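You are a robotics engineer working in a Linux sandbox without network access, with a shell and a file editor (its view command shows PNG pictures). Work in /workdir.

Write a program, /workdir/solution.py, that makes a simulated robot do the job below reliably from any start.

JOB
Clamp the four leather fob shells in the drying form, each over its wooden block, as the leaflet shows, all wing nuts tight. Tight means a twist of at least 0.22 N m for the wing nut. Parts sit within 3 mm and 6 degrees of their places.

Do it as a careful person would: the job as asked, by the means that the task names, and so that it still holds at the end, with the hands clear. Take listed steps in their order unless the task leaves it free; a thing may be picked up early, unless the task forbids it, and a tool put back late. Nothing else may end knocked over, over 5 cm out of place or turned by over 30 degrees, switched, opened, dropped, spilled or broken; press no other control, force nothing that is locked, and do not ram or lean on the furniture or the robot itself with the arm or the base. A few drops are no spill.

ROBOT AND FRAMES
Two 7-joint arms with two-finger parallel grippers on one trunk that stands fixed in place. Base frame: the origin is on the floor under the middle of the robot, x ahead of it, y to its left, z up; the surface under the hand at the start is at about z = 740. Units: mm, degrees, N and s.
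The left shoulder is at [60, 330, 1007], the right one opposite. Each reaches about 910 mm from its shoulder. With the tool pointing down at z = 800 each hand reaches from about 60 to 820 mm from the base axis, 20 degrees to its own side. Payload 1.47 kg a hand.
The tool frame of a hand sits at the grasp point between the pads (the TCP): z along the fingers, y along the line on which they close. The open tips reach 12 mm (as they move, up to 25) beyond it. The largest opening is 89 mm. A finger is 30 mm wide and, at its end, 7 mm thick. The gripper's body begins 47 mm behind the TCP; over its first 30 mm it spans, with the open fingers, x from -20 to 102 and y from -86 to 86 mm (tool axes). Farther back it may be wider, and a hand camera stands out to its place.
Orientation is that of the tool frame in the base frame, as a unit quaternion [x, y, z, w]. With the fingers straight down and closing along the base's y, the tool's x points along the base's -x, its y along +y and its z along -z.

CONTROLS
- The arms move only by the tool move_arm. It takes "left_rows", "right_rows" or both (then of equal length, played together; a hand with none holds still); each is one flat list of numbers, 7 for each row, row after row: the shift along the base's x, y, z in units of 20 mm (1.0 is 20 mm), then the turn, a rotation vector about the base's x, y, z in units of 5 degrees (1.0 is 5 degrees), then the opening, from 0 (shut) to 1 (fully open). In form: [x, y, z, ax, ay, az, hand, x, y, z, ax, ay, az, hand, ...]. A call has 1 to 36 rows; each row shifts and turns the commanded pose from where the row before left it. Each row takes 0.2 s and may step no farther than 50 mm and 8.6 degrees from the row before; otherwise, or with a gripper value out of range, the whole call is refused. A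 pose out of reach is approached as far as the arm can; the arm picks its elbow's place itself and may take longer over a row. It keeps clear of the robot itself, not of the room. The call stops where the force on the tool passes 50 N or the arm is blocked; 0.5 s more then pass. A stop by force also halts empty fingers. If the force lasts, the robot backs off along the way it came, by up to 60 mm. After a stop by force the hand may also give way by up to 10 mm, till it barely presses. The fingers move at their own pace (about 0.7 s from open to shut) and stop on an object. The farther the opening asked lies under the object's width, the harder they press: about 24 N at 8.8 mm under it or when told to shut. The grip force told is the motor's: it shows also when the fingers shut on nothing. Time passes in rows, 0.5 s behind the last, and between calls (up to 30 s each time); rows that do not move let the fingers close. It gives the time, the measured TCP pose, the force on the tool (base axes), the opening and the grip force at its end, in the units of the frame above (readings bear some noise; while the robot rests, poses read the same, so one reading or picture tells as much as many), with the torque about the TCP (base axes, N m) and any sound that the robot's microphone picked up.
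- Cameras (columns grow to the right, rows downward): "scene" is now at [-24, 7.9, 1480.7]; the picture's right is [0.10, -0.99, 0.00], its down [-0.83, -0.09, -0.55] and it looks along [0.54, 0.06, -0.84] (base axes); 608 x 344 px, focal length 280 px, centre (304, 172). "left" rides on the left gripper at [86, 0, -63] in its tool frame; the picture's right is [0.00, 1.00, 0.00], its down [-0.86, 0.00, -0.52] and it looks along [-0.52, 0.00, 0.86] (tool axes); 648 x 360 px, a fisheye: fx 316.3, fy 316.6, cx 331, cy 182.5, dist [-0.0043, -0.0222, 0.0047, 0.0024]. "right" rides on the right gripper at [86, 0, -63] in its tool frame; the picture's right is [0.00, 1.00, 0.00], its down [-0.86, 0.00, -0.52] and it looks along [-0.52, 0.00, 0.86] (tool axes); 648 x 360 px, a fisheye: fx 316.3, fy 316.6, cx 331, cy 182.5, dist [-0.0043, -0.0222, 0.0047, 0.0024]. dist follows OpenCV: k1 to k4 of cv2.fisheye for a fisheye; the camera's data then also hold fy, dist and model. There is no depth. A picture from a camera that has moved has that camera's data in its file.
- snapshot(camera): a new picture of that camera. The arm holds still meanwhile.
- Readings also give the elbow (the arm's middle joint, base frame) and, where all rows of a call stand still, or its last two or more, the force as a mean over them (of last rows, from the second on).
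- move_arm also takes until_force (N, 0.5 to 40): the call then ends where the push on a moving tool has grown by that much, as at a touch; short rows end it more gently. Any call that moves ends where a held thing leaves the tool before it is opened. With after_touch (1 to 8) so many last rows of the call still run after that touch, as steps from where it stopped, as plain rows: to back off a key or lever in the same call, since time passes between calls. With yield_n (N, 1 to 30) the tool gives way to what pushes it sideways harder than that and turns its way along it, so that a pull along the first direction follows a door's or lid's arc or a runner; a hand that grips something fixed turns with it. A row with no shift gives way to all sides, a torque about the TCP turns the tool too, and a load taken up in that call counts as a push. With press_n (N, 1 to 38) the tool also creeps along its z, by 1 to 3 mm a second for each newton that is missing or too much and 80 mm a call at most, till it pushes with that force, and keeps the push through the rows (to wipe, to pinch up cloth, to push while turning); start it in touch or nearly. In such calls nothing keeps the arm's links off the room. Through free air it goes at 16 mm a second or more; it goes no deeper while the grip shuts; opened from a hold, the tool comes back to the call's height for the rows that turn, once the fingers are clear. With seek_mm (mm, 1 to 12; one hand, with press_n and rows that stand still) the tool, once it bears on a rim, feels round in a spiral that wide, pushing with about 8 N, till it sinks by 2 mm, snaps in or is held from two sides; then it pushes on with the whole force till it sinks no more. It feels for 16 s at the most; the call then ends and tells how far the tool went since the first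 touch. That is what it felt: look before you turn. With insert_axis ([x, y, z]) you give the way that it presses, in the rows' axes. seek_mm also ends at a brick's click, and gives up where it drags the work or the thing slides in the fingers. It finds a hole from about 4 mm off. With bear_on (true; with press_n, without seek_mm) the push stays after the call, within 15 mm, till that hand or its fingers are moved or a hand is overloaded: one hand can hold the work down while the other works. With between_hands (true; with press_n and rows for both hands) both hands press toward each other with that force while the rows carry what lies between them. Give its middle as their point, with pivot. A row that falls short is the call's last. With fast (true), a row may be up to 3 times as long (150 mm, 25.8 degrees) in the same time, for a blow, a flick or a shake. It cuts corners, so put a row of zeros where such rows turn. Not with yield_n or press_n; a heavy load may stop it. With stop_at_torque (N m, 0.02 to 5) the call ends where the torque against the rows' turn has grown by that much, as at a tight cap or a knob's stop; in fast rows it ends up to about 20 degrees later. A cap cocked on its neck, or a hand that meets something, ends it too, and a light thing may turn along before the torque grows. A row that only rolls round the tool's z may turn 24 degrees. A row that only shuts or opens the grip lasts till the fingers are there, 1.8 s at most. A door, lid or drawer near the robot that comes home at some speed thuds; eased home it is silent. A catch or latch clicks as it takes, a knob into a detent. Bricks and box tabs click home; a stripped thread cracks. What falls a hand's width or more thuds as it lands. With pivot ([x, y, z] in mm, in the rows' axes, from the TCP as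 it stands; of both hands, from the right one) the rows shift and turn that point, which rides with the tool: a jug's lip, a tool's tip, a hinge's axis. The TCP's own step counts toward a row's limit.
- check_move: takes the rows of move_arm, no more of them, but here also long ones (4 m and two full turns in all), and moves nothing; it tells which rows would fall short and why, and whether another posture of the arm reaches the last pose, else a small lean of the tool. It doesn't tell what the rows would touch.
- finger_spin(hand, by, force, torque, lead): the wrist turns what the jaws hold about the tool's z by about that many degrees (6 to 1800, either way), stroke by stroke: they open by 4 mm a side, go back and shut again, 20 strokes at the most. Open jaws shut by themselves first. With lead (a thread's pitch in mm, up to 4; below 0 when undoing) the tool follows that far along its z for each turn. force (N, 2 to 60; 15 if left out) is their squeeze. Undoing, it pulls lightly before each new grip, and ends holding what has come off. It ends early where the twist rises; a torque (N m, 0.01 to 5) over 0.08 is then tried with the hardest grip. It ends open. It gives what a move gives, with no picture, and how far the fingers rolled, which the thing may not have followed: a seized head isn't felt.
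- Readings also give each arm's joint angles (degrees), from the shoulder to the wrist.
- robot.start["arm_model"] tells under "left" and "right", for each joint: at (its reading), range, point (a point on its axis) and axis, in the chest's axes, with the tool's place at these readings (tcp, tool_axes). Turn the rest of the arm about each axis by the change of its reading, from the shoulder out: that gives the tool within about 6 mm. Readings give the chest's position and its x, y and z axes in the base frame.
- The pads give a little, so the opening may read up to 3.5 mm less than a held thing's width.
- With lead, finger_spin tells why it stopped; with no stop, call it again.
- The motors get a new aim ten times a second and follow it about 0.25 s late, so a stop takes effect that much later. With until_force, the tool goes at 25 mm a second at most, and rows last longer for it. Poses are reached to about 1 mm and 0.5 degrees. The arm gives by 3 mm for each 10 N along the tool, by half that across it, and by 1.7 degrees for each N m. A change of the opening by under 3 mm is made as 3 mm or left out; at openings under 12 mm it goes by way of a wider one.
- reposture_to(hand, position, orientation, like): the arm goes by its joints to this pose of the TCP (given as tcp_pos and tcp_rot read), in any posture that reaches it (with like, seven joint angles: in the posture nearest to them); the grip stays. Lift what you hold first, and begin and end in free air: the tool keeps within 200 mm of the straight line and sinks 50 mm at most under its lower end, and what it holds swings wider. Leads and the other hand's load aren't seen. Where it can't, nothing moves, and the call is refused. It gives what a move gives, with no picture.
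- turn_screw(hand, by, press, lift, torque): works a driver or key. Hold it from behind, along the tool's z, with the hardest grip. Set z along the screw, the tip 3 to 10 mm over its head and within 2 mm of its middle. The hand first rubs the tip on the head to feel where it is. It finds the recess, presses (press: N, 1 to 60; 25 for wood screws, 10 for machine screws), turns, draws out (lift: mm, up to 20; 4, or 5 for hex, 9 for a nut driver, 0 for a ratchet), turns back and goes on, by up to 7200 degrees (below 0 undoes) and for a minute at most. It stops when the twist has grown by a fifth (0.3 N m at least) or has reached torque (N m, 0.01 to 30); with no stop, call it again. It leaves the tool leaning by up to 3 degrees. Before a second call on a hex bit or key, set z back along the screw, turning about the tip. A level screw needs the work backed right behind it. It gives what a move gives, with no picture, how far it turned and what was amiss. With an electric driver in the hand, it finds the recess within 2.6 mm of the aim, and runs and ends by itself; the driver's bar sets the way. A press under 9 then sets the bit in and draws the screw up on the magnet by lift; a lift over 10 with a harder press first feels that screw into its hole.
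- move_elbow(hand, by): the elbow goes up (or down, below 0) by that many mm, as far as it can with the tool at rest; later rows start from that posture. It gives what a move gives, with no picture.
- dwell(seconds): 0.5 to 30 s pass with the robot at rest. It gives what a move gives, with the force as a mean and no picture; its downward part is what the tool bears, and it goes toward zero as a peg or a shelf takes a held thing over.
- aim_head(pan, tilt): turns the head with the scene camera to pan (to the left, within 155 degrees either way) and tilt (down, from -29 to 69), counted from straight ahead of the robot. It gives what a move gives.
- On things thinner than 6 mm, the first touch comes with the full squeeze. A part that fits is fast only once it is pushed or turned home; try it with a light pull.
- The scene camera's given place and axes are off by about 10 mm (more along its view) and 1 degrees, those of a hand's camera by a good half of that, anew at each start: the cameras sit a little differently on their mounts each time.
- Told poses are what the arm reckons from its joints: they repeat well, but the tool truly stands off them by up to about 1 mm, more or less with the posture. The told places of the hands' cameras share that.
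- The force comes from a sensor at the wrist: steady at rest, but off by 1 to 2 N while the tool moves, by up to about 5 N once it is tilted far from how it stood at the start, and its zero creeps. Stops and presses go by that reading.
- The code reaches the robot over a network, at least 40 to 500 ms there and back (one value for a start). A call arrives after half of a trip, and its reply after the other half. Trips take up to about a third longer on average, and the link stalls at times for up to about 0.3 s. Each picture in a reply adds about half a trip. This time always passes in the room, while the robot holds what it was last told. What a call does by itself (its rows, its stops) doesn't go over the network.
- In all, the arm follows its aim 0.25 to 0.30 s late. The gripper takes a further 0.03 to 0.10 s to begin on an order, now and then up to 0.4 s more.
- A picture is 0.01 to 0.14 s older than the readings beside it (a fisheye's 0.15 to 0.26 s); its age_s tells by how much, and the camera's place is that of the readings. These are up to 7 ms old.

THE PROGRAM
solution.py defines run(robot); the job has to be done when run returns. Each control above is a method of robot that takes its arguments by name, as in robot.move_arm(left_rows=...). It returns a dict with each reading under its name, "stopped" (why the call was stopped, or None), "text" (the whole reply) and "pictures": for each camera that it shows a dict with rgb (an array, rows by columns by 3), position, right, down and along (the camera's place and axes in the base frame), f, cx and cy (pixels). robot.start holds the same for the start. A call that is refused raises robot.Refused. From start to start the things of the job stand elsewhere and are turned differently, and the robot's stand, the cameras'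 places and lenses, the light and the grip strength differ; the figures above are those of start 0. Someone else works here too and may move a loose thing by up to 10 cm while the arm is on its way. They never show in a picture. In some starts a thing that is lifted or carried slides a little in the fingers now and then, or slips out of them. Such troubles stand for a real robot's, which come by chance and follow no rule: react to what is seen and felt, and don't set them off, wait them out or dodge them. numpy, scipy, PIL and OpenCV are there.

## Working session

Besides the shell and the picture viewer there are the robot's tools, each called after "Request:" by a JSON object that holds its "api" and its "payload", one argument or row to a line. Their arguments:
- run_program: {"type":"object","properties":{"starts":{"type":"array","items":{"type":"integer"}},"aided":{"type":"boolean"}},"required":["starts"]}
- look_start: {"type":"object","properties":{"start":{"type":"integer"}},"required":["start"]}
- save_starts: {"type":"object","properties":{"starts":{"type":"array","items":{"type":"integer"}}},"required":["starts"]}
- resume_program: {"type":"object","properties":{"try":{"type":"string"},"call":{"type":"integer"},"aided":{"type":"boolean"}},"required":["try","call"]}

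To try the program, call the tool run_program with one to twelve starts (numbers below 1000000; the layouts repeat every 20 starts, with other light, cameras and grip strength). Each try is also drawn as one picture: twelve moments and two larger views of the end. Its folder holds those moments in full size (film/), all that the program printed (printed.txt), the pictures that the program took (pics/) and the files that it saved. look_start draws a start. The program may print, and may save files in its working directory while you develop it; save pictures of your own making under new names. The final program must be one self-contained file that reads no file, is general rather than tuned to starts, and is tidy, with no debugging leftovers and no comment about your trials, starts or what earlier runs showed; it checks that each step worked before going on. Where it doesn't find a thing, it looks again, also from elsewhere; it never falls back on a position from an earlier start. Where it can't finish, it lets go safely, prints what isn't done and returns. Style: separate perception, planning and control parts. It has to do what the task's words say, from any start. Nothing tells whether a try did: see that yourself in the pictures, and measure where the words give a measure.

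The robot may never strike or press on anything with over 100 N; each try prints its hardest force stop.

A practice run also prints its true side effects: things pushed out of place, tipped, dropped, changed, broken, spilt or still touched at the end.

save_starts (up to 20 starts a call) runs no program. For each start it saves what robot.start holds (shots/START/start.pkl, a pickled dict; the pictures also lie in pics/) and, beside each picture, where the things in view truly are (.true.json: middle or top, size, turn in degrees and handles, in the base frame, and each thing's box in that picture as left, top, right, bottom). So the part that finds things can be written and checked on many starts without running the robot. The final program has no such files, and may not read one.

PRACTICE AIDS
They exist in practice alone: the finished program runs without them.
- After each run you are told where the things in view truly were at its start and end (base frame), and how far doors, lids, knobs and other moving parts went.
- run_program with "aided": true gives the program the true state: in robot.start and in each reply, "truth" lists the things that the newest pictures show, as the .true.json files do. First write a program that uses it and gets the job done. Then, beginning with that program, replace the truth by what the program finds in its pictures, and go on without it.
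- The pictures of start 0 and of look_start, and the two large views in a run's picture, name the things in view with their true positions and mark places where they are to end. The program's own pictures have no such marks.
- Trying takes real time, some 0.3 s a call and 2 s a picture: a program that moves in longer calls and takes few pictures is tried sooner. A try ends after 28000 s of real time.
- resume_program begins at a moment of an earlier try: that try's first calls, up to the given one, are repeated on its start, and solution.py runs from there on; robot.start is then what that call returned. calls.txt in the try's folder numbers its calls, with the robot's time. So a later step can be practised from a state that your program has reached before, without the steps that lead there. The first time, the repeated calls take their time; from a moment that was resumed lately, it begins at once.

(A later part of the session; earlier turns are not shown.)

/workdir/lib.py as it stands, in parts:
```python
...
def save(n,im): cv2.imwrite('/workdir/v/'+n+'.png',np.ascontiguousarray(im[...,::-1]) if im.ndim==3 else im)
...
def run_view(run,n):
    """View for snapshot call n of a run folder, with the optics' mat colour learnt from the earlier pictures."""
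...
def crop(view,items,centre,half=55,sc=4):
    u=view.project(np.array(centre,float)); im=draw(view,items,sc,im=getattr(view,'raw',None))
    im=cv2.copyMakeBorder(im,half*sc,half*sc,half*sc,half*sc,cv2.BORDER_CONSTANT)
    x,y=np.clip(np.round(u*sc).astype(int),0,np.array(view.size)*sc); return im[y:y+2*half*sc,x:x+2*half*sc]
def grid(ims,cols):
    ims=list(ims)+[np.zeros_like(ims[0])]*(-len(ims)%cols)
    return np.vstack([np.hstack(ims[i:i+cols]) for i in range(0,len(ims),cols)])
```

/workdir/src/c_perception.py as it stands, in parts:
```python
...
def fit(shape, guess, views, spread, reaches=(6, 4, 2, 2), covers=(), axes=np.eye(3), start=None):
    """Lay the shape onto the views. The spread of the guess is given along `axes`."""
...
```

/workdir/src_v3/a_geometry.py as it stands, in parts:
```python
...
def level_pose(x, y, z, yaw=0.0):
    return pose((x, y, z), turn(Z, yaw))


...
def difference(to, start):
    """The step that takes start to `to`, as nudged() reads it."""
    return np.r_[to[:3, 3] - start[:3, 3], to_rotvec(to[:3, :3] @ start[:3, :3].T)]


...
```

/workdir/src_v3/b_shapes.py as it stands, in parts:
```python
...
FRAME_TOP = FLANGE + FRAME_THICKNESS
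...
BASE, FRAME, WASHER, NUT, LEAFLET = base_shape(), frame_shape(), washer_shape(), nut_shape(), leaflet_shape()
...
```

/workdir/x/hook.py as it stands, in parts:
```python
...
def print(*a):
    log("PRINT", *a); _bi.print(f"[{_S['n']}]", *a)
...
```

```bash
cd /workdir; awk -F'[][ ]' '$2>=250 && $2<=345' runs/017_start141/log.txt | sed 's/ q \[.*sw [-0-9]*//' | cut -c1-230
```

```text
[250 491]    . move_arm r 8 {'until_force': 2.5} [ 533.  -208.8  806.8] tw -99.9 ln 1.1 gap 23.2 F [-0.4, 0.0, 0.0] T [0.02, -0.06, 0.0] stopped in row 4 (right hand): the force on the tool changed by as much as was asked; the com
[251 492]    . move_arm r 2 {'press_n': 4} [ 533.  -208.5  803.5] tw -99.9 ln 1.1 gap 23.2 F [-0.3, -0.2, 0.1] T [0.05, -0.05, 0.01] 
[252 494]    . move_arm r 5 {'until_force': 2.5} [ 533.1 -208.7  793.8] tw -99.9 ln 1.1 gap 23.2 F [-0.7, 0.1, 0.4] T [0.03, -0.07, 0.0] stopped in row 5 (right hand): the force on the tool changed by as much as was asked; the com
[253 496]    . move_arm r 2 {'press_n': 4} [ 533.3 -208.5  793.8] tw -100.1 ln 1.1 gap 23.2 F [-3.5, -0.8, 6.4] T [0.02, -0.08, -0.01] 
[254 496]    . snapshot right
[254 496] held [-0.1 -0.1  0.3  0.1  0.7  0.6] q0.79 d0.62 v0.73 [ 531.7 -208.4  772.6]  TRUE brass washer [533.0, -208.0, 773.0] yaw 110.0 tilt 1
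[254 496] lower True [ 0.5  0.4  2.2 -0.6 -0.3 -0.4]
[255 498]    . move_arm r 1  [ 533.1 -208.6  793.8] tw -99.9 ln 1.1 gap 34.4 F [-0.3, -0.1, 0.2] T [0.02, -0.05, 0.0] 
[256 500]    . move_arm r 5  [ 532.4 -208.4  835.9] tw -100.0 ln 1.1 gap 34.4 F [-0.7, -0.1, -0.2] T [0.03, -0.1, 0.0] 
[256 500] miss [ 0.7 -0.2  2.9  0.   0.   0. ]
[257 500]    . snapshot right
[257 500] form True [ 0.1 -0.1 -0.2  0.2] [ 479.4 -103.9  755.3] yaw -86.0 tilt 0.0 q0.93 v0.46
[257 500] home True washer [-0.8  0.2 -0.6 -0.2 -0.1 -1.2] m0.78  TRUE brass washer [533.0, -208.0, 771.0] yaw 110.0 tilt 0
[257 500] == install washer [-108.  -45.] real 845
[257 500] == examine washer [-108.  -45.] real 845
[257 500] grasp right [ 410.8 -340.8  770.1] tw -87 ln 1 w 24.1/40 cost 7.2 det 0
[258 503]    . move_arm r 9  [ 335.3 -333.7  813.4] tw -88.4 ln 0.1 gap 88.8 F [-0.6, -0.2, 0.2] T [0.04, -0.08, 0.0] 
[259 503]    . snapshot right
[260 505]    . move_arm r 3  [ 411.4 -332.3  813.8] tw -88.8 ln 0.1 gap 88.8 F [-0.6, -0.1, 0.1] T [0.02, -0.08, 0.0] 
[261 505]    . snapshot right
[261 505] identify washer c[ 410.6 -341.   748.5] yaw 0.9 tilt 0.8 q0.99 d0.84 v1.00 -> washer c[ 410.6 -340.   755.2] yaw -5.2 tilt 0.9 q0.89 d0.97 v1.00  TRUE brass washer [412.0, -340.0, 756.0] yaw 90.0 tilt 0
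[261 505] grasp right [ 410.6 -339.7  776.8] tw -94 ln 1 w 24.1/40 cost 5.3 det 0
[261 505] == take real 851
[262 508]    . move_arm r 4  [ 411.3 -339.5  788.9] tw -93.4 ln 0.9 gap 40.3 F [-0.7, -0.2, 0.2] T [0.04, -0.1, 0.01] 
[263 510]    . move_arm r 4 {'until_force': 5} [ 411.1 -339.5  777.5] tw -93.6 ln 1.1 gap 40.3 F [-0.4, -0.2, 0.1] T [0.04, -0.06, 0.01] 
[264 511]    . move_arm r 1  [ 411.1 -339.4  777.7] tw -93.5 ln 1.1 gap 24.0 F [-0.7, -0.2, 0.1] T [0.03, -0.08, 0.01] 
[265 512]    . move_arm r 3  [ 410.5 -339.3  802.4] tw -93.6 ln 1.1 gap 24.0 F [-0.5, -0.2, -0.2] T [0.03, -0.07, 0.01] 
[265 512] == insert washer [-108.  -45.] real 859
[266 516]    . move_arm r 11  [420.6  11.1 828.9] tw -99.4 ln 0.3 gap 24.0 F [-0.4, -0.2, -0.1] T [0.04, -0.05, 0.01] 
[267 516]    . snapshot right
[267 516] held [-0.4  0.5  0.1 -0.4 -1.  -0. ] q0.98 d0.98 v0.77 [419.6  11.1 806.8]  TRUE brass washer [421.0, 12.0, 807.0] yaw 129.0 tilt 1
[267 516] form True [-0.7 -0.7  0.5  0.3] [ 478.7 -104.6  755.8] yaw -85.7 tilt 0.0 q0.79 v0.38
[267 516] stud [-0.3  0.2  0. ] q0.72 v1.00
[268 518]    . move_arm r 4  [426.3  -0.2 813.6] tw -97.5 ln 0.9 gap 24.0 F [-0.5, -0.1, 0.0] T [0.03, -0.06, 0.0] 
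[269 520]    . move_arm r 8 {'until_force': 2.5} [426.2   0.2 807.6] tw -97.6 ln 0.9 gap 24.0 F [-0.6, -0.2, -0.5] T [0.04, -0.08, 0.01] stopped in row 4 (right hand): the force on the tool changed by as much as was asked; the com
[270 521]    . move_arm r 2 {'press_n': 4} [426.4   0.2 804.1] tw -97.6 ln 0.9 gap 24.0 F [-0.8, 0.0, 0.1] T [0.02, -0.08, 0.01] 
[271 523]    . move_arm r 5 {'until_force': 2.5} [426.2  -0.1 793.9] tw -97.6 ln 0.9 gap 24.0 F [-0.8, -0.2, 0.7] T [0.02, -0.08, 0.01] stopped in row 5 (right hand): the force on the tool changed by as much as was asked; the comm
[272 523]    . snapshot right
[272 523] held [-0.1  0.   0.   0.  -1.7 -0.3] q0.79 d0.72 v0.77 [425.1   0.1 771.5]  TRUE brass washer [427.0, 0.0, 772.0] yaw 130.0 tilt 1
[272 523] lower True [-0.3  0.3  0.7  1.7  1.   0.5]
[273 525]    . move_arm r 1  [426.2   0.  793.9] tw -97.6 ln 0.9 gap 34.7 F [-0.6, -0.1, 0.2] T [0.02, -0.09, 0.01] 
[274 527]    . move_arm r 5  [426.4  -0.  839.1] tw -97.5 ln 0.9 gap 34.7 F [-0.5, 0.0, -0.2] T [0.01, -0.08, 0.0] 
[275 527]    . snapshot right
[275 527] form True [-0.2 -0.3 -0.1 -0.1] [ 478.5 -104.9  755.8] yaw -85.7 tilt 0.0 q0.83 v0.41
[276 530]    . move_arm r 5  [ 482.2 -109.8  923. ] tw -83.3 ln 15.3 gap 88.8 F [-0.5, 0.0, -0.2] T [-0.01, -0.08, 0.02] 
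[277 530]    . snapshot right
[277 530] form True [ 1.1  0.7  0.3 -0.2] [ 479.7 -104.2  756.1] yaw -85.9 tilt 0.0 q0.88 v0.94
[277 530] == examine washer [-108.  -45.] real 979
[277 530] grasp right [424.3   1.7 791.8] tw -68 ln 1 w 24.2/40 cost 1.8 det 0
[278 532]    . move_arm r 6  [383.8 -62.7 834.6] tw -65.6 ln 0.2 gap 88.8 F [-0.5, -0.5, 0.0] T [0.08, -0.07, 0.01] 
[278 532] miss [0.2 0.  1.1 0.1 0.1 0.1]
[279 532]    . snapshot right
[280 534]    . move_arm r 3  [418.1   5.6 835.4] tw -68.8 ln 0.3 gap 88.8 F [-0.5, -0.1, 0.0] T [0.02, -0.08, 0.0] 
[280 534] miss [-1.1 -0.2 -0.1 -0.4  0.  -0.2]
[281 534]    . snapshot right
[281 534] bias [-0.74, 0.28, -0.61, 0.02, -0.04, 0.06]
[281 534] identify washer c[424.4   1.5 770.2] yaw 34.1 tilt 0.7 q1.00 d1.00 v1.00 -> None  TRUE brass washer [427.0, 0.0, 771.0] yaw 131.0 tilt 0
[281 534] == survey [424.4   1.5 770.2]
[282 539]    . move_arm r 8  [420.8   0.9 873.8] tw -6.4 ln 9.7 gap 88.8 F [-0.5, 0.0, -0.1] T [0.01, -0.08, 0.0] 
[283 542]    . move_arm r 8  [425.   -1.9 907.2] tw 47.8 ln 18.1 gap 88.8 F [-0.7, -0.2, 0.1] T [0.02, -0.1, -0.03] 
[284 542]    . snapshot right
[284 542] spot 
[284 542] spot washer [426.  -2. 764.] t4 m0.84
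[284 542] == examine washer [-108.  -45.] real 995
[284 542] grasp right [ 346.1 -340.7  769.1] tw 30 ln 3 w 24.2/40 cost 7.7 det 0
[285 545]    . move_arm r 8  [ 383.7 -329.4  832.2] tw 43.8 ln 3.6 gap 88.8 F [-0.6, -0.1, 0.0] T [0.02, -0.07, 0.0] 
[286 547]    . move_arm r 7  [ 373.5 -410.9  812.6] tw 43.2 ln 0.4 gap 88.8 F [-0.5, -0.3, -0.1] T [0.06, -0.08, 0.01] 
[287 547]    . snapshot right
[288 549]    . move_arm r 3  [ 338.1 -344.9  813.1] tw 31.3 ln 0.3 gap 88.8 F [-0.4, 0.0, -0.2] T [0.01, -0.05, 0.01] 
[289 549]    . snapshot right
[289 549] identify washer c[ 345.1 -340.8  747.5] yaw -1.7 tilt 2.7 q0.97 d0.72 v1.00 -> washer c[ 347.4 -340.5  755.4] yaw 6.9 tilt 0.5 q0.81 d0.87 v1.00  TRUE brass washer [348.0, -340.0, 756.0] yaw 90.0 tilt 0
[289 549] grasp right [ 347.3 -340.6  777. ] tw 39 ln 1 w 24.2/40 cost 7.4 det 0
[289 549] == take real 1008
[290 554]    . move_arm r 5  [ 347.7 -340.3  788.2] tw 38.7 ln 0.1 gap 40.3 F [-0.6, -0.2, 0.1] T [0.04, -0.08, 0.01] 
[291 556]    . move_arm r 4 {'until_force': 5} [ 347.2 -340.5  777.3] tw 39.2 ln 0.5 gap 40.3 F [-0.7, -0.2, 0.1] T [0.03, -0.1, 0.01] 
[292 557]    . move_arm r 1  [ 347.4 -340.5  777.6] tw 39.2 ln 0.5 gap 23.7 F [-0.6, -0.3, 0.2] T [0.04, -0.09, 0.01] 
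[293 558]    . move_arm r 3  [ 347.7 -340.5  802.8] tw 39.2 ln 0.5 gap 23.7 F [-0.6, -0.1, -0.2] T [0.01, -0.09, 0.01] 
[293 558] == insert washer [-108.  -45.] real 1022
[294 562]    . move_arm r 14  [428.4 -12.1 828.4] tw 53.3 ln 0.2 gap 23.7 F [-0.6, -0.4, -0.1] T [0.06, -0.09, 0.0] 
[295 564]    . move_elbo r 0 {'hand': 'right', 'by': 150} [428.4 -12.7 828.5] tw 53.2 ln 0.2 gap 23.7 F [-0.3, -0.1, -0.2] T [0.02, -0.05, 0.01] 
[296 564]    . snapshot right
[296 564] bias [-0.39, 0.51, -0.47, -0.24, 0.06, -0.01]
[296 564] held [-0.6  0.5 -0.6  0.4 -0.1  0.2] q0.86 d0.79 v0.77 [428.  -12.4 806.8]  TRUE brass washer [429.0, -12.0, 807.0] yaw 147.0 tilt 0
[296 564] form True [-0.6  0.  -0.8  0. ] [ 479.1 -104.2  755.3] yaw -85.9 tilt 0.0 q0.86 v0.44
[296 564] stud [-0.5 -0.3  0. ] q0.63 v1.00
[297 566]    . move_arm r 4  [426.    0.2 813.5] tw 52.4 ln 0.5 gap 23.7 F [-0.6, -0.1, -0.1] T [0.02, -0.09, 0.01] 
[298 568]    . move_arm r 8 {'until_force': 2.5} [426.3   0.5 796.9] tw 52.4 ln 0.5 gap 23.7 F [-0.6, 0.1, 0.3] T [0.0, -0.12, 0.01] stopped in row 8 (right hand): the force on the tool changed by as much as was asked; the command
[299 570]    . move_arm r 2 {'press_n': 4} [426.3   0.5 796.8] tw 52.4 ln 0.5 gap 23.7 F [-1.9, -1.3, 4.1] T [-0.02, -0.06, 0.01] 
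[300 570]    . snapshot right
[300 570] held [ 1.4  0.   0.7  0.2 27.2 -0.4] q0.68 d0.80 v0.74 [426.3   1.  774. ]  TRUE brass washer [427.0, 1.0, 775.0] yaw 147.0 tilt 1
[300 570] lower True [ 0.4  1.9  4.  27.1  2.1  0.7]
[301 572]    . move_arm r 1  [426.3   0.5 796.9] tw 52.4 ln 0.5 gap 34.7 F [-0.5, 0.0, 0.0] T [0.01, -0.08, 0.01] 
[302 574]    . move_arm r 5  [425.7  -0.2 839.1] tw 52.4 ln 0.5 gap 34.7 F [-0.6, -0.2, -0.1] T [0.04, -0.09, 0.0] 
[302 574] miss [0.6 0.7 2.8 0.  0.  0. ]
[303 574]    . snapshot right
[303 574] form True [-0.1  0.   0.2 -0.1] [ 478.9 -104.1  755.4] yaw -86.0 tilt 0.0 q0.94 v0.50
[303 574] home True washer [ 0.6 -0.4  1.6 -0.4 -2.7 -0.6] m0.54  TRUE brass washer [427.0, 0.0, 771.0] yaw 131.0 tilt 0
[303 574] == install washer [108. -45.] real 1099
[303 574] == examine washer [108. -45.] real 1099
[303 574] grasp right [ 278.6 -335.4  766.3] tw -9 ln 2 w 24.2/40 cost 20.6 det 0
[304 578]    . move_arm r 12  [ 317.  -293.7  819.2] tw 22.3 ln 10.8 gap 88.8 F [-0.6, 0.0, 0.1] T [0.02, -0.1, 0.01] 
[305 581]    . move_arm r 11  [ 273.7 -410.6  811.4] tw 10.3 ln 15.0 gap 88.8 F [-0.7, -0.2, 0.3] T [0.04, -0.11, 0.0] 
[305 581] miss [-0.5  0.1 -0.9  0.1 -0.  -0.2]
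[306 581]    . snapshot right
[307 583]    . move_arm r 3  [ 286.5 -336.9  810.4] tw -9.1 ln 15.5 gap 88.8 F [-0.7, -0.3, 0.2] T [0.05, -0.11, -0.01] 
[308 583]    . snapshot right
[308 583] bias [-0.11, 0.08, 0.14, 0.19, 0.01, -0.21]
[308 583] identify washer c[ 277.9 -335.3  744.8] yaw 19.3 tilt 1.8 q0.85 d0.99 v0.67 -> washer c[ 282.7 -340.6  755.2] yaw 26.2 tilt 0.3 q0.80 d0.84 v1.00  TRUE brass washer [284.0, -340.0, 756.0] yaw 90.0 tilt 0
[308 583] grasp right [ 282.7 -340.5  776.7] tw -1 ln 0 w 24.2/40 cost 11.1 det 0
[308 583] == take real 1116
[309 591]    . move_arm r 6  [ 284.  -339.8  788.5] tw -1.2 ln 0.6 gap 40.0 F [-0.7, -0.1, 0.1] T [0.02, -0.1, 0.01] 
[310 593]    . move_arm r 4 {'until_force': 5} [ 282.7 -340.4  776.4] tw -1.1 ln 0.5 gap 40.0 F [-0.8, 0.0, 0.1] T [0.01, -0.11, 0.01] 
[311 594]    . move_arm r 1  [ 283.  -340.3  776.6] tw -1.0 ln 0.5 gap 24.0 F [-0.7, -0.2, 0.2] T [0.04, -0.1, 0.01] 
[312 596]    . move_arm r 3  [ 282.7 -340.4  802.1] tw -1.0 ln 0.5 gap 24.0 F [-0.5, -0.1, -0.4] T [0.02, -0.08, 0.01] 
[312 596] == insert washer [108. -45.] real 1131
[313 598]    . move_arm r 8  [ 430.1 -215.6  827.4] tw -12.9 ln 0.4 gap 24.0 F [-0.7, -0.3, 0.0] T [0.05, -0.1, 0.01] 
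[314 598]    . snapshot right
[314 598] held [-0.4  0.3 -0.1 -0.3  0.7  0.2] q0.95 d0.28 v0.77 [ 429.3 -216.2  806.4]  TRUE brass washer [431.0, -215.0, 807.0] yaw 98.0 tilt 0
[314 598] form True [ 0.3 -0.4 -0.2  0.1] [ 479.3 -104.5  755.3] yaw -85.9 tilt 0.0 q0.91 v0.58
[314 598] stud [ 0.1 -0.1 -0. ] q0.82 v1.00
[315 601]    . move_arm r 4  [ 442.5 -215.   812.9] tw -12.4 ln 0.9 gap 24.0 F [-0.6, -0.2, -0.2] T [0.04, -0.09, 0.01] 
[316 602]    . move_arm r 2  [ 443.6 -215.1  811.8] tw -12.3 ln 0.9 gap 24.0 F [-0.4, -0.1, -0.3] T [0.02, -0.06, 0.0] 
[317 604]    . move_arm r 2  [ 443.8 -215.1  813. ] tw -12.3 ln 0.9 gap 24.0 F [-0.5, 0.0, -0.2] T [0.01, -0.07, 0.0] 
[318 606]    . move_arm r 8 {'until_force': 2.5} [ 442.8 -215.6  793.7] tw -12.3 ln 0.9 gap 24.0 F [-0.7, -0.1, 0.3] T [0.0, -0.08, 0.01] stopped in row 8 (right hand): the force on the tool changed by as much as was asked; the co
[319 607]    . move_arm r 2 {'press_n': 4} [ 443.1 -215.3  793.5] tw -12.4 ln 0.7 gap 24.0 F [-3.8, -0.9, 7.0] T [-0.07, -0.11, 0.0] 
[320 607]    . snapshot right
[320 607] held [-0.1  0.4  0.1  0.4  0.3 -0.2] q0.84 d0.25 v0.77 [ 442.3 -215.8  772.5]  TRUE brass washer [444.0, -215.0, 773.0] yaw 98.0 tilt 1
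[320 607] lower True [ 0.2 -0.3  2.3  0.4 -0.4  0.1]
[321 610]    . move_arm r 1  [ 442.9 -215.4  793.6] tw -12.4 ln 0.6 gap 34.7 F [-0.6, -0.1, 0.2] T [0.02, -0.08, 0.01] 
[322 612]    . move_arm r 5  [ 443.  -215.3  835.7] tw -12.5 ln 1.2 gap 34.7 F [-0.6, 0.1, -0.1] T [0.0, -0.09, 0.01] 
[322 612] miss [-0.1 -0.1  2.9  0.  -0.6  0.1]
[323 612]    . snapshot right
[323 612] form True [ 0.2 -0.3 -0.1  0.1] [ 479.5 -104.7  755.2] yaw -85.9 tilt 0.0 q0.94 v0.63
[323 612] home True washer [-0.  -0.6 -1.1  0.5 -0.2 -0.5] m0.54  TRUE brass washer [444.0, -215.0, 771.0] yaw 98.0 tilt 0
[323 612] == install washer [-108.   45.] real 1303
[323 612] == examine washer [-108.   45.] real 1303
[323 612] grasp right [425.5  -3.2 785.7] tw 38 ln 4 w 24.2/40 cost 18.2 det 0
[324 616]    . move_arm r 13  [458.4 -70.9 836.1] tw 50.1 ln 0.5 gap 88.8 F [-0.6, 0.0, -0.3] T [0.02, -0.09, 0.01] 
[325 619]    . move_arm r 12  [471.2  57.7 829.2] tw 106.2 ln 0.3 gap 88.8 F [-0.6, -0.1, -0.1] T [0.03, -0.09, 0.01] 
[326 620]    . move_elbo r 0 {'hand': 'right', 'by': 150} [471.9  58.1 829.8] tw 106.2 ln 0.5 gap 88.8 F [-0.6, 0.0, -0.1] T [0.02, -0.08, 0.0] 
[327 620]    . snapshot right
[328 623]    . move_arm r 3  [433.3  -6.3 828.7] tw 108.6 ln 0.2 gap 88.8 F [-0.5, 0.0, -0.1] T [0.02, -0.07, 0.01] 
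[329 623]    . snapshot right
[329 623] identify washer c[425.8  -1.9 764.1] yaw 19.4 tilt 3.6 q0.98 d0.80 v0.52 -> washer c[425.8   0.7 772.8] yaw 29.1 tilt 9.8 q0.88 d0.34 v1.00  TRUE brass washer [427.0, 1.0, 771.0] yaw 132.0 tilt 0
[329 623] == survey [ 479.5 -104.7  755.2]
[330 628]    . move_arm r 9  [481.3 -94.2 966.7] tw 60.9 ln 18.0 gap 88.8 F [-0.6, -0.1, 0.0] T [0.03, -0.08, -0.02] 
[330 628] miss [-1.1 -0.1 -0.7 -0.1 -0.3 -0.1]
[331 628]    . snapshot right
[331 628] spot 
[331 628] spot 
[331 628] == survey [472.3  -5.  755.2]
[332 630]    . move_arm r 4  [472.7   5.5 966.3] tw 50.7 ln 18.0 gap 88.8 F [-0.8, -0.1, 0.0] T [0.03, -0.12, -0.03] 
[333 630]    . snapshot right
[333 630] spot 
[333 630] spot washer [425.  -1. 768.] t3 m0.78
[333 630] == survey [ 486.7 -204.5  755.2]
[334 634]    . move_arm r 12  [ 480.1 -110.   966.8] tw -30.3 ln 17.9 gap 88.8 F [-0.4, 0.0, -0.3] T [0.0, -0.06, 0.01] 
[335 638]    . move_arm r 12  [ 486.6 -215.6  966.6] tw -104.7 ln 17.7 gap 88.8 F [-0.6, 0.2, -0.2] T [-0.02, -0.08, 0.03] 
[335 638] miss [ 0.8  0.6 -0.8 -0.3  0.  -0.4]
[336 638]    . snapshot right
[336 638] bias [0.25, -0.26, -0.13, 0.04, -0.03, -0.2]
[336 638] spot 
[336 638] spot 
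[336 638] == survey [272.8 -19.4 755.2]
[337 642]    . move_arm r 12  [ 374.9 -107.3  966.7] tw -32.8 ln 18.2 gap 88.8 F [-0.5, 0.0, -0.4] T [0.02, -0.08, 0.01] 
[338 645]    . move_arm r 12  [272.2  -8.3 966.8] tw 33.5 ln 18.0 gap 88.8 F [-1.0, 0.2, -0.2] T [0.0, -0.13, -0.03] 
[338 645] miss [ 1.1 -0.5 -0.8 -0.   0.4  0.1]
[339 645]    . snapshot right
[339 645] spot 
[339 645] == survey [ 686.2 -190.1  755.3]
[340 649]    . move_arm r 11  [412.3 -67.5 964.8] tw 3.6 ln 23.9 gap 88.8 F [-0.9, -0.3, -0.1] T [0.05, -0.12, -0.01] 
[341 652]    . move_arm r 11  [ 644.8 -166.4  960.3] tw -45.4 ln 32.9 gap 88.8 F [-0.6, 0.2, -0.3] T [-0.03, -0.08, 0.02] 
[342 652]    . snapshot right
[342 652] spot 
[342 652] == survey [671.8   9.4 755.2]
[343 655]    . move_arm r 6  [683.    9.7 966.2] tw -28.6 ln 18.2 gap 88.8 F [-0.5, -0.1, -0.3] T [0.02, -0.09, 0.02] 
[344 655]    . snapshot right
[344 655] spot 
[344 655] == survey [ 287.2 -218.8  755.2]
[345 660]    . move_arm r 14  [ 288.2 -229.5  966.2] tw -113.8 ln 17.7 gap 88.8 F [-0.4, -0.1, 0.2] T [0.03, -0.05, 0.03] 
```

```bash
cd /workdir; cat > t53.py <<'E'
from lib import *
ims=[]
for n,(x,y) in ((257,(108,45)),(275,(-108,-45)),(279,(-108,-45)),(281,(-108,-45)),(296,(-108,-45)),(303,(-108,-45)),(323,(108,-45)),(329,(-108,-45))):
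    v=run_view('017_start141',n); T=v.meta['base']@level_pose(x,y,FRAME_TOP)
    s=fit(WASHER,T,[v],(1.5,1.5,1,1.5,1.5,5)); print(n,s.quality,s.detail,s.visible,difference(s.pose,T))
    ims+=[np.vstack([crop(v,[],T[:3,3],50,3),crop(v,[(WASHER,s.pose)],T[:3,3],50,3)])]
save('a',grid(ims,4))
E
python3 t53.py
```

```text
257 0.9219820527981809 0.6270032912356773 1.0 [ 0.49  0.78 -0.76 -0.25  0.15 -0.35]
275 0.5218415534933376 0.4779664486321488 1.0 [-1.16  1.79 -0.51 -0.25 -0.55  0.09]
279 0.6373342007370906 0.3808196007641903 1.0 [-1.78  1.35  0.38  0.36  0.37  0.7 ]
281 0.8852259805405599 0.6266564184093324 1.0 [-1.32 -0.41 -0.44  0.11 -0.31 -0.06]
296 0.9249683161199849 0.06383122431072709 1.0 [-0.79 -0.97 -1.5   0.96  0.24  1.35]
303 0.81994699807503 0.14607736011929923 1.0 [-0.25 -0.63  1.62 -2.65  0.13  0.97]
323 0.8791882793565713 0.04985607238398965 1.0 [-0.26 -0.28 -1.17 -0.01 -0.41  0.18]
329 0.7029881946643173 0.5897164055383656 1.0 [ 0.04  0.43  1.81 -1.22 -1.91 -0.53]
```

View /workdir/v/a.png

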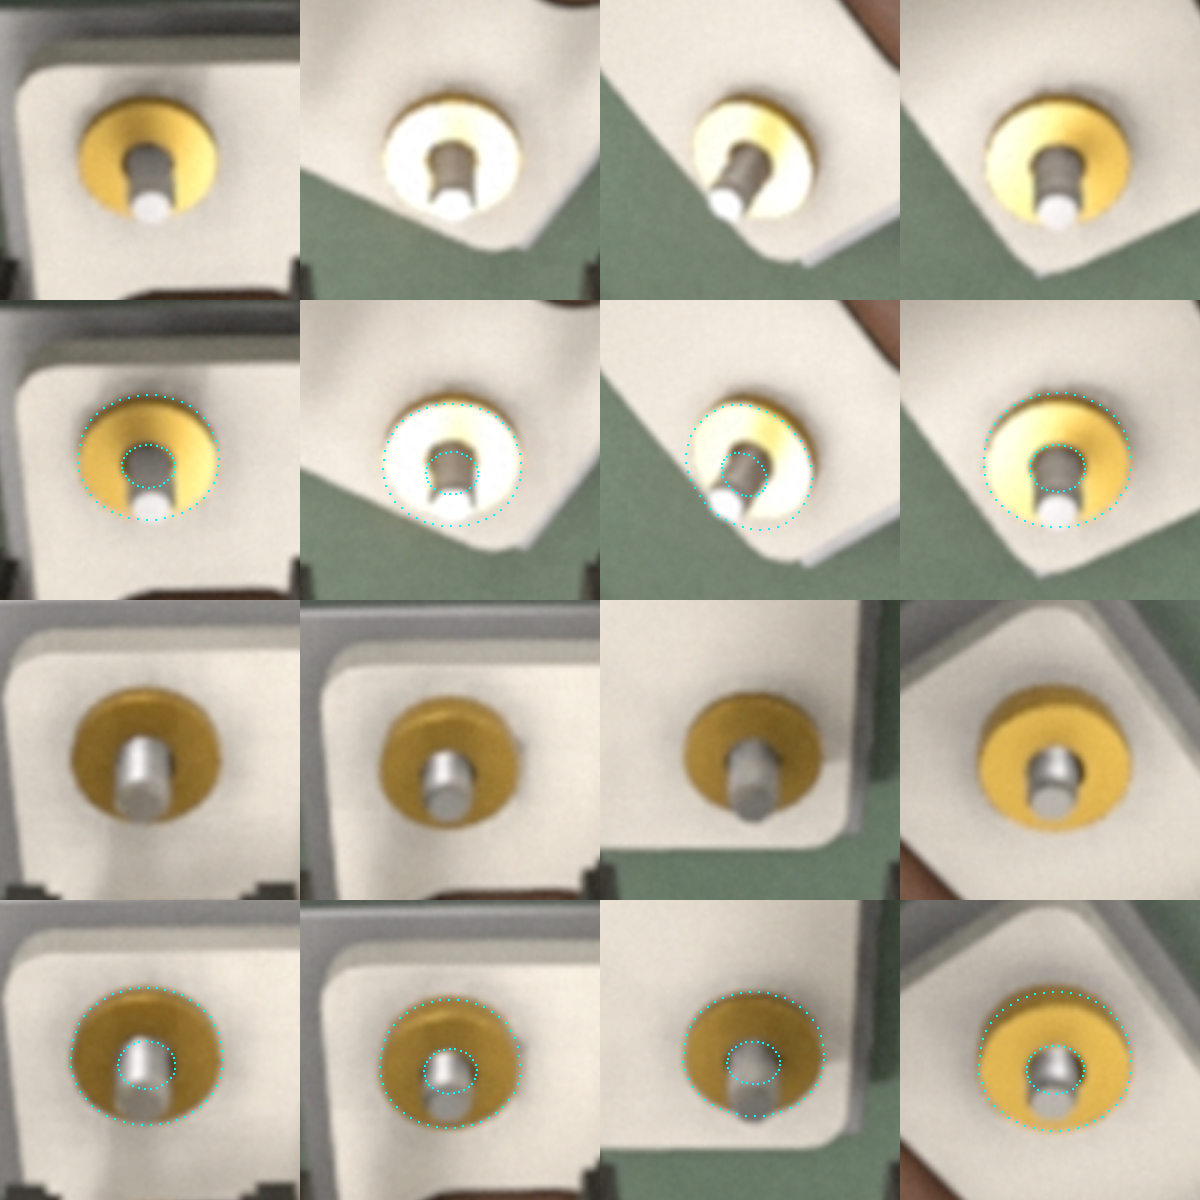

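```bash
cd /workdir; grep -v '   \. \| miss \| bias \| form True\| stud ' runs/017_start149/log.txt | awk -F'[][ ]' '$2>=330' | cut -c1-215 | grep -v 'spot $' | head -150
```

```text
[333 511] held [-0.1  0.1  0.1  1.6 -0.1  0.2] q0.84 d0.27 v0.78 [599.  -34.3 773.3]  TRUE brass washer [599.0, -35.0, 773.0] yaw 106.0 tilt 2
[333 511] lower True [ 1.3 -0.1  3.  -0.2  1.3 -0. ]
[336 514] home True washer [ 0.7  1.1 -1.   0.   0.5 -0.3] m0.56  TRUE brass washer [599.0, -35.0, 771.0] yaw 109.0 tilt 0
[336 514] == install washer [-108.  -45.] real 836
[336 514] == examine washer [-108.  -45.] real 836
[336 514] grasp right [ 463.1 -188.9  769.4] tw 70 ln 2 w 24.1/40 cost 3.6 det 0
[340 518] identify washer c[ 462.6 -189.3  747.8] yaw -1.0 tilt 1.8 q0.97 d0.82 v1.00 -> washer c[ 462.4 -189.4  756.4] yaw 20.4 tilt 1.3 q0.71 d0.74 v1.00  TRUE brass washer [462.0, -190.0, 756.0] yaw 90.0 tilt 0
[340 518] grasp right [ 461.9 -189.4  777.9] tw 61 ln 1 w 24.2/40 cost 3.0 det 0
[340 518] == take real 843
[344 526] == insert washer [-108.  -45.] real 852
[346 528] held [-0.6 -0.7 -0.4  1.3  1.   0.4] q0.90 d0.85 v0.77 [493.7 161.1 807.6]  TRUE brass washer [494.0, 161.0, 808.0] yaw 136.0 tilt 1
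[351 535] held [-0.1  0.  -0.1 -0.  -0.4  0.2] q0.83 d0.50 v0.77 [487.7 171.7 772.7]  TRUE brass washer [488.0, 172.0, 772.0] yaw 137.0 tilt 2
[351 535] lower True [ 0.5 -0.1  1.4 -0.2 -0.4 -0.4]
[354 538] home True washer [ 0.   1.1 -0.9 -0.1  0.2 -0.5] m0.65  TRUE brass washer [488.0, 172.0, 771.0] yaw 140.0 tilt 0
[354 538] == install washer [108. -45.] real 927
[354 538] == examine washer [108. -45.] real 927
[354 538] grasp right [ 398.7 -189.1  769.7] tw 88 ln 4 w 24.1/40 cost 4.1 det 0
[358 542] identify washer c[ 397.2 -189.4  748.2] yaw 20.7 tilt 4.1 q0.99 d0.72 v1.00 -> washer c[ 398.6 -189.6  756.1] yaw 27.7 tilt 1.3 q0.77 d0.77 v1.00  TRUE brass washer [398.0, -190.0, 756.0] yaw 90.0 tilt 0
[358 542] grasp right [ 398.1 -189.8  777.6] tw 95 ln 1 w 24.1/40 cost 6.1 det 0
[358 542] == take real 938
[362 550] == insert washer [108. -45.] real 948
[363 551] INJECT drop washer [ 398.8 -189.5  801.3]
[366 555] SETBACK in insert the washer slipped out of the fingers
[366 555] PRINT Trying again, as the washer slipped out of the fingers.
[366 555] == recover washer [108. -45.] real 955
[368 557] == survey [ 398.6 -189.   890.2]
[371 564] spot washer [ 400. -187.  750.] t3 m0.93; washer [ 333. -186.  747.] t5 m0.90
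[371 564] == examine washer [108. -45.] real 965
[371 564] grasp right [ 399.4 -188.1  771.8] tw -114 ln 3 w 24.1/40 cost 9.7 det 0
[375 568] identify washer c[ 399.7 -186.9  750.3] yaw -1.0 tilt 3.5 q0.94 d0.96 v1.00 -> washer c[ 399.7 -187.2  755.8] yaw -10.0 tilt 0.1 q0.80 d0.95 v1.00  TRUE brass washer [398.0, -190.0, 756.0] yaw 93.0 tilt 0
[375 568] grasp left [ 399.8 -187.2  777.3] tw -13 ln 0 w 24.2/40 cost 4.0 det 0
[375 568] == take real 974
[382 585] == insert washer [108. -45.] real 996
[384 588] held [-0.2  0.1 -0.3 -0.2 -1.3 -0.3] q0.96 d0.94 v0.74 [500.6 -32.9 806.9]  TRUE brass washer [501.0, -34.0, 807.0] yaw 111.0 tilt 0
[390 596] held [ 0.  -0.  -0.   0.1 -1.4  0. ] q0.76 d0.60 v0.73 [508.8 -43.1 772.9]  TRUE brass washer [510.0, -44.0, 773.0] yaw 111.0 tilt 1
[390 596] lower True [-0.5  0.1  2.3  0.5  0.4  0.3]
[393 599] home True washer [-0.   1.3 -0.2 -0.   0.5  0.3] m0.86  TRUE brass washer [510.0, -44.0, 771.0] yaw 110.0 tilt 0
[393 599] == install washer [-108.   45.] real 1130
[393 599] == examine washer [-108.   45.] real 1130
[393 599] grasp right [ 331.8 -187.2  772. ] tw 22 ln 20 w 24.2/40 cost 27.1 det 0
[398 607] identify washer c[ 331.1 -185.3  747. ] yaw 20.4 tilt 4.4 q0.95 d0.98 v1.00 -> washer c[ 334.7 -188.2  756.7] yaw -2.9 tilt 3.3 q0.63 d0.65 v1.00  TRUE brass washer [334.0, -190.0, 756.0] yaw 90.0 tilt 0
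[398 607] grasp right [ 334.6 -190.9  781.6] tw 30 ln 17 w 24.2/40 cost 17.3 det 0
[398 607] == take real 1144
[401 614] SETBACK in take the fingers closed to 0 mm, not 24 mm
[401 614] PRINT Trying again, as the fingers closed to 0 mm, not 24 mm.
[401 614] == recover washer [-108.   45.] real 1151
[403 617] == survey [ 334.5 -190.4  826.7]
[408 624] spot washer [ 329. -174.  743.] t30 m0.86
[408 624] == examine washer [-108.   45.] real 1165
[408 624] grasp right [ 328.1 -161.4  765.4] tw -13 ln 31 w 24.2/40 cost 82.1 det 0
[412 629] identify washer c[ 329.2 -173.7  743. ] yaw 14.8 tilt 29.6 q0.97 d0.71 v1.00 -> washer c[ 329.4 -177.7  754.2] yaw 16.9 tilt 35.2 q0.87 d0.88 v1.00  TRUE brass washer [330.0, -179.0, 754.0] yaw 53.0 tilt 3
[412 629] grasp right [ 324.7 -167.2  771.8] tw -7 ln 33 w 24.2/32 cost 28.0 det 0
[412 629] == take real 1174
[416 638] SETBACK in take the fingers closed to 0 mm, not 24 mm
[416 638] PRINT Trying again, as the fingers closed to 0 mm, not 24 mm.
[416 638] == recover washer [-108.   45.] real 1186
[418 641] == survey [ 323.2 -163.1  823.1]
[420 644] spot washer [ 334. -171.  746.] t18 m0.91
[420 644] == examine washer [-108.   45.] real 1195
[420 644] grasp right [ 333.  -164.4  769.9] tw -2 ln 32 w 24.2/40 cost 48.3 det 0
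[424 649] identify washer c[ 334.1 -171.5  746. ] yaw -1.8 tilt 18.5 q0.93 d0.94 v1.00 -> washer c[ 334.  -174.1  753.1] yaw 15.0 tilt 25.0 q0.74 d0.90 v1.00  TRUE brass washer [334.0, -175.0, 752.0] yaw 65.0 tilt 2
[424 649] grasp right [ 333.9 -164.7  776.4] tw 18 ln 41 w 24.2/40 cost 27.7 det 0
[424 649] == take real 1207
[428 659] SETBACK in take the fingers closed to 0 mm, not 24 mm
[428 659] PRINT Trying again, as the fingers closed to 0 mm, not 24 mm.
[428 659] == recover washer [-108.   45.] real 1220
[430 662] == survey [ 335.1 -163.3  826. ]
[433 666] spot washer [ 334. -172.  745.] t17 m0.90
[433 666] == examine washer [-108.   45.] real 1230
[433 666] grasp left [ 335.  -165.7  765.4] tw 86 ln 17 w 24.2/40 cost 47.9 det 0
[440 677] identify washer c[ 334.1 -172.1  744.8] yaw -6.2 tilt 17.2 q0.94 d0.89 v1.00 -> washer c[ 334.7 -175.5  753.1] yaw 11.6 tilt 23.5 q0.93 d0.89 v1.00  TRUE brass washer [335.0, -176.0, 752.0] yaw 65.0 tilt 2
[440 677] grasp left [ 334.8 -166.3  777. ] tw 107 ln 16 w 24.2/40 cost 22.2 det 0
[440 677] == take real 1244
[444 687] == insert washer [-108.   45.] real 1260
[445 689] INJECT drop washer [431.8 -38.7 812.4]
[448 692] SETBACK in insert the washer slipped out of the fingers
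[448 692] PRINT Trying again, as the washer slipped out of the fingers.
[448 692] == recover washer [-108.   45.] real 1269
[452 696] == survey [430.5 -32.3 904.6]
[455 702] spot washer [432. -39. 741.] t2 m0.98
[455 702] spot washer [511. -43. 767.] t0 m0.76; washer [432. -41. 751.] t1 m0.76
[455 702] == examine washer [-108.   45.] real 1281
[455 702] grasp left [431.3 -39.4 762.3] tw -45 ln 2 w 24.1/40 cost 2.7 det 0
[459 706] identify washer c[431.9 -38.8 740.8] yaw 0.2 tilt 2.3 q0.99 d0.97 v1.00 -> washer c[431.8 -38.9 742.1] yaw 7.4 tilt 2.8 q0.60 d0.77 v1.00  TRUE brass washer [432.0, -40.0, 742.0] yaw 63.0 tilt 0
[459 706] grasp left [432.5 -39.7 763.6] tw -8 ln 3 w 24.2/40 cost 1.7 det 0
[459 706] == take real 1289
[464 714] == insert washer [-108.   45.] real 1299
[466 717] held [-0.4  0.   0.3 -0.   2.2 -0.2] q0.97 d0.93 v0.77 [565.4 185.9 806.7]  TRUE brass washer [566.0, 185.0, 807.0] yaw 91.0 tilt 3
[475 731] held [ -1.1  -0.1  -1.3   0.2 -23.8  -0.1] q0.95 d0.56 v0.75 [578.  180.1 784.1]  TRUE brass washer [578.0, 180.0, 784.0] yaw 84.0 tilt 34
[475 731] lower False [ 0.2  1.  12.9  9.9 22.   0.2]
[476 733] SETBACK in insert the washer does not go into its place
[476 733] PRINT Trying again, as the washer does not go into its place.
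[476 733] == recover washer [-108.   45.] real 1453
[477 734] == put_down washer [-108.   45.] real 1455
[483 744] == examine washer [-108.   45.] real 1476
[483 744] grasp left [648.1 328.2 763.7] tw 0 ln 0 w 24.2/40 cost 0.9 det 0
[487 749] identify washer c[648.1 328.1 742.1] yaw 60.0 tilt 0.0 q1.00 d1.00 v1.00 -> washer c[649.3 329.  743.1] yaw 20.4 tilt 2.3 q0.84 d0.87 v1.00  TRUE brass washer [649.0, 328.0, 742.0] yaw 108.0 tilt 0
[487 749] grasp left [648.6 328.5 764.7] tw 111 ln 2 w 24.1/40 cost 2.4 det 0
[487 749] == take real 1484
[493 760] == insert washer [-108.   45.] real 1498
[495 763] held [ 0.3  0.1  0.9  1.2  1.6 -0.1] q0.91 d0.45 v0.76 [571.8 168.6 806.7]  TRUE brass washer [571.0, 168.0, 806.0] yaw 63.0 tilt 3
[500 769] held [-0.1 -0.   0.1  0.3  1.3  0.3] q0.89 d0.40 v0.78 [576.9 180.4 771.8]  TRUE brass washer [577.0, 180.0, 771.0] yaw 64.0 tilt 1
[500 769] lower True [-0.8 -0.   0.6  1.2 -0.1 -0.2]
[503 772] home True washer [ 0.3 -0.6 -0.8  0.3  0.  -0.6] m0.58  TRUE brass washer [577.0, 180.0, 771.0] yaw 63.0 tilt 0
[505 774] home True washer [ 0.2  1.3  0.   0.1  0.1 -0.2] m0.70  TRUE brass washer [599.0, -35.0, 771.0] yaw 109.0 tilt 0
[505 774] home True washer [-0.5  0.5  0.1 -0.4  0.3  0.6] m0.70  TRUE brass washer [488.0, 172.0, 771.0] yaw 140.0 tilt 0
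[505 774] home True washer [ 0.7  1.  -0.2  0.2  0.4 -0.2] m0.52  TRUE brass washer [510.0, -44.0, 771.0] yaw 110.0 tilt 0
[505 774] home True washer [ 0.1 -0.2 -0.5  0.1  0.1  0.3] m0.72  TRUE brass washer [577.0, 180.0, 771.0] yaw 63.0 tilt 0
[505 774] == install wing nut [108.  45.] real 1547
[505 774] == examine wing nut [108.  45.] real 1547
[505 774] grasp left [ 341.5 -111.5  763.3] tw 49 ln 0 w 38.0/46 cost 126.7 det 1
[509 778] identify wing nut c[ 341.5 -111.5  746.6] yaw -98.6 tilt 92.3 q0.90 d0.80 v1.00 -> wing nut c[ 340.1 -112.9  749.1] yaw -98.1 tilt 89.5 q0.75 d0.80 v1.00  TRUE wing nut [395.0, -262.0, 757.0] yaw 83.0 tilt
[509 778] grasp left [ 331.4 -111.7  765.4] tw -130 ln 0 w 38.1/54 cost 185.2 det 3
[509 778] == take real 1556
[516 794] == put_down wing nut [108.  45.] real 1572
[520 802] == examine wing nut [108.  45.] real 1583
[520 802] grasp left [404.1 -88.8 764.9] tw 79 ln 0 w 38.1/54 cost 62.3 det 1
[526 811] identify wing nut c[396.4 -93.  748.4] yaw -61.5 tilt 90.0 q1.00 d1.00 v1.00 -> wing nut c[395.7 -91.3 749. ] yaw -62.0 tilt 90.3 q0.75 d0.80 v1.00  TRUE brass washer [510.0, -44.0, 771.0] yaw 110.0 tilt 0
[526 811] grasp left [403.5 -87.2 765.6] tw 79 ln 0 w 37.5/54 cost 60.3 det 1
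[526 811] == take real 1595
[530 818] == put_down wing nut [108.  45.] real 1604
[532 823] SETBACK in follow the wing nut slipped out of the fingers
[532 823] PRINT Trying again, as the wing nut slipped out of the fingers.
[532 823] == recover wing nut [108.  45.] real 1612
[536 828] == survey [387.9 -13.2 827.6]
[539 833] spot wing nut [352. -16. 750.] t89 m0.83
[539 833] spot wing nut [502. -51. 776.] t89 m0.50
[539 833] == examine wing nut [108.  45.] real 1628
[539 833] grasp left [343.5 -15.5 766.4] tw -133 ln 0 w 38.2/54 cost 66.5 det 1
[543 840] identify wing nut c[352.4 -16.  750.2] yaw 86.7 tilt 88.8 q0.90 d0.80 v1.00 -> wing nut c[352.3 -15.6 748.7] yaw 84.4 tilt 89.7 q0.73 d0.80 v1.00  TRUE brass washer [510.0, -44.0, 771.0] yaw 110.0 tilt 0
[543 840] grasp left [343.6 -14.8 765.1] tw -135 ln 0 w 37.7/54 cost 67.0 det 1
[543 840] == take real 1638
[547 849] == put_down wing nut [108.  45.] real 1648
[549 854] SETBACK in follow the wing nut slipped out of the fingers
[549 854] PRINT Trying again, as the wing nut slipped out of the fingers.
[549 854] == recover wing nut [108.  45.] real 1658
[553 859] == survey [368.  -14.  834.8]
[555 861] spot wing nut [325.  27. 747.] t90 m0.81
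[555 861] spot wing nut [545.  67. 782.] t176 m0.51; wing nut [494. -45. 777.] t83 m0.49
[555 861] == examine wing nut [108.  45.] real 1670
[555 861] grasp right [317.4  32.4 763.7] tw 91 ln 0 w 37.6/54 cost 66.1 det 1
[564 881] identify wing nut c[324.7  27.4 747.1] yaw 55.3 tilt 90.5 q0.89 d0.80 v1.00 -> wing nut c[325.7  26.6 748.2] yaw 56.2 tilt 92.1 q0.64 d0.80 v1.00  TRUE oval form block [514.0, 20.0, 763.0] yaw -84.0 tilt 0
[564 881] grasp right [318.2  31.5 764.9] tw 92 ln 0 w 37.9/54 cost 62.0 det 1
[564 881] == take real 1693
[568 889] == put_down wing nut [108.  45.] real 1701
[573 899] == examine wing nut [108.  45.] real 1714
[573 899] grasp right [ 690.3 -217.8  772.4] tw 92 ln 0 w 38.0/54 cost 0.2 det 0
[578 904] identify wing nut c[ 690.3 -217.8  751.1] yaw 12.2 tilt 0.0 q1.00 d1.00 v1.00 -> wing nut c[ 690.  -228.   751.3] yaw 9.9 tilt 0.4 q0.62 d0.80 v1.00  TRUE brass washer [599.0, -35.0, 771.0] yaw 109.0 tilt 
[578 904] grasp right [ 690.  -227.9  772.6] tw 91 ln 0 w 38.0/54 cost 0.1 det 0
[578 904] == take real 1722
```

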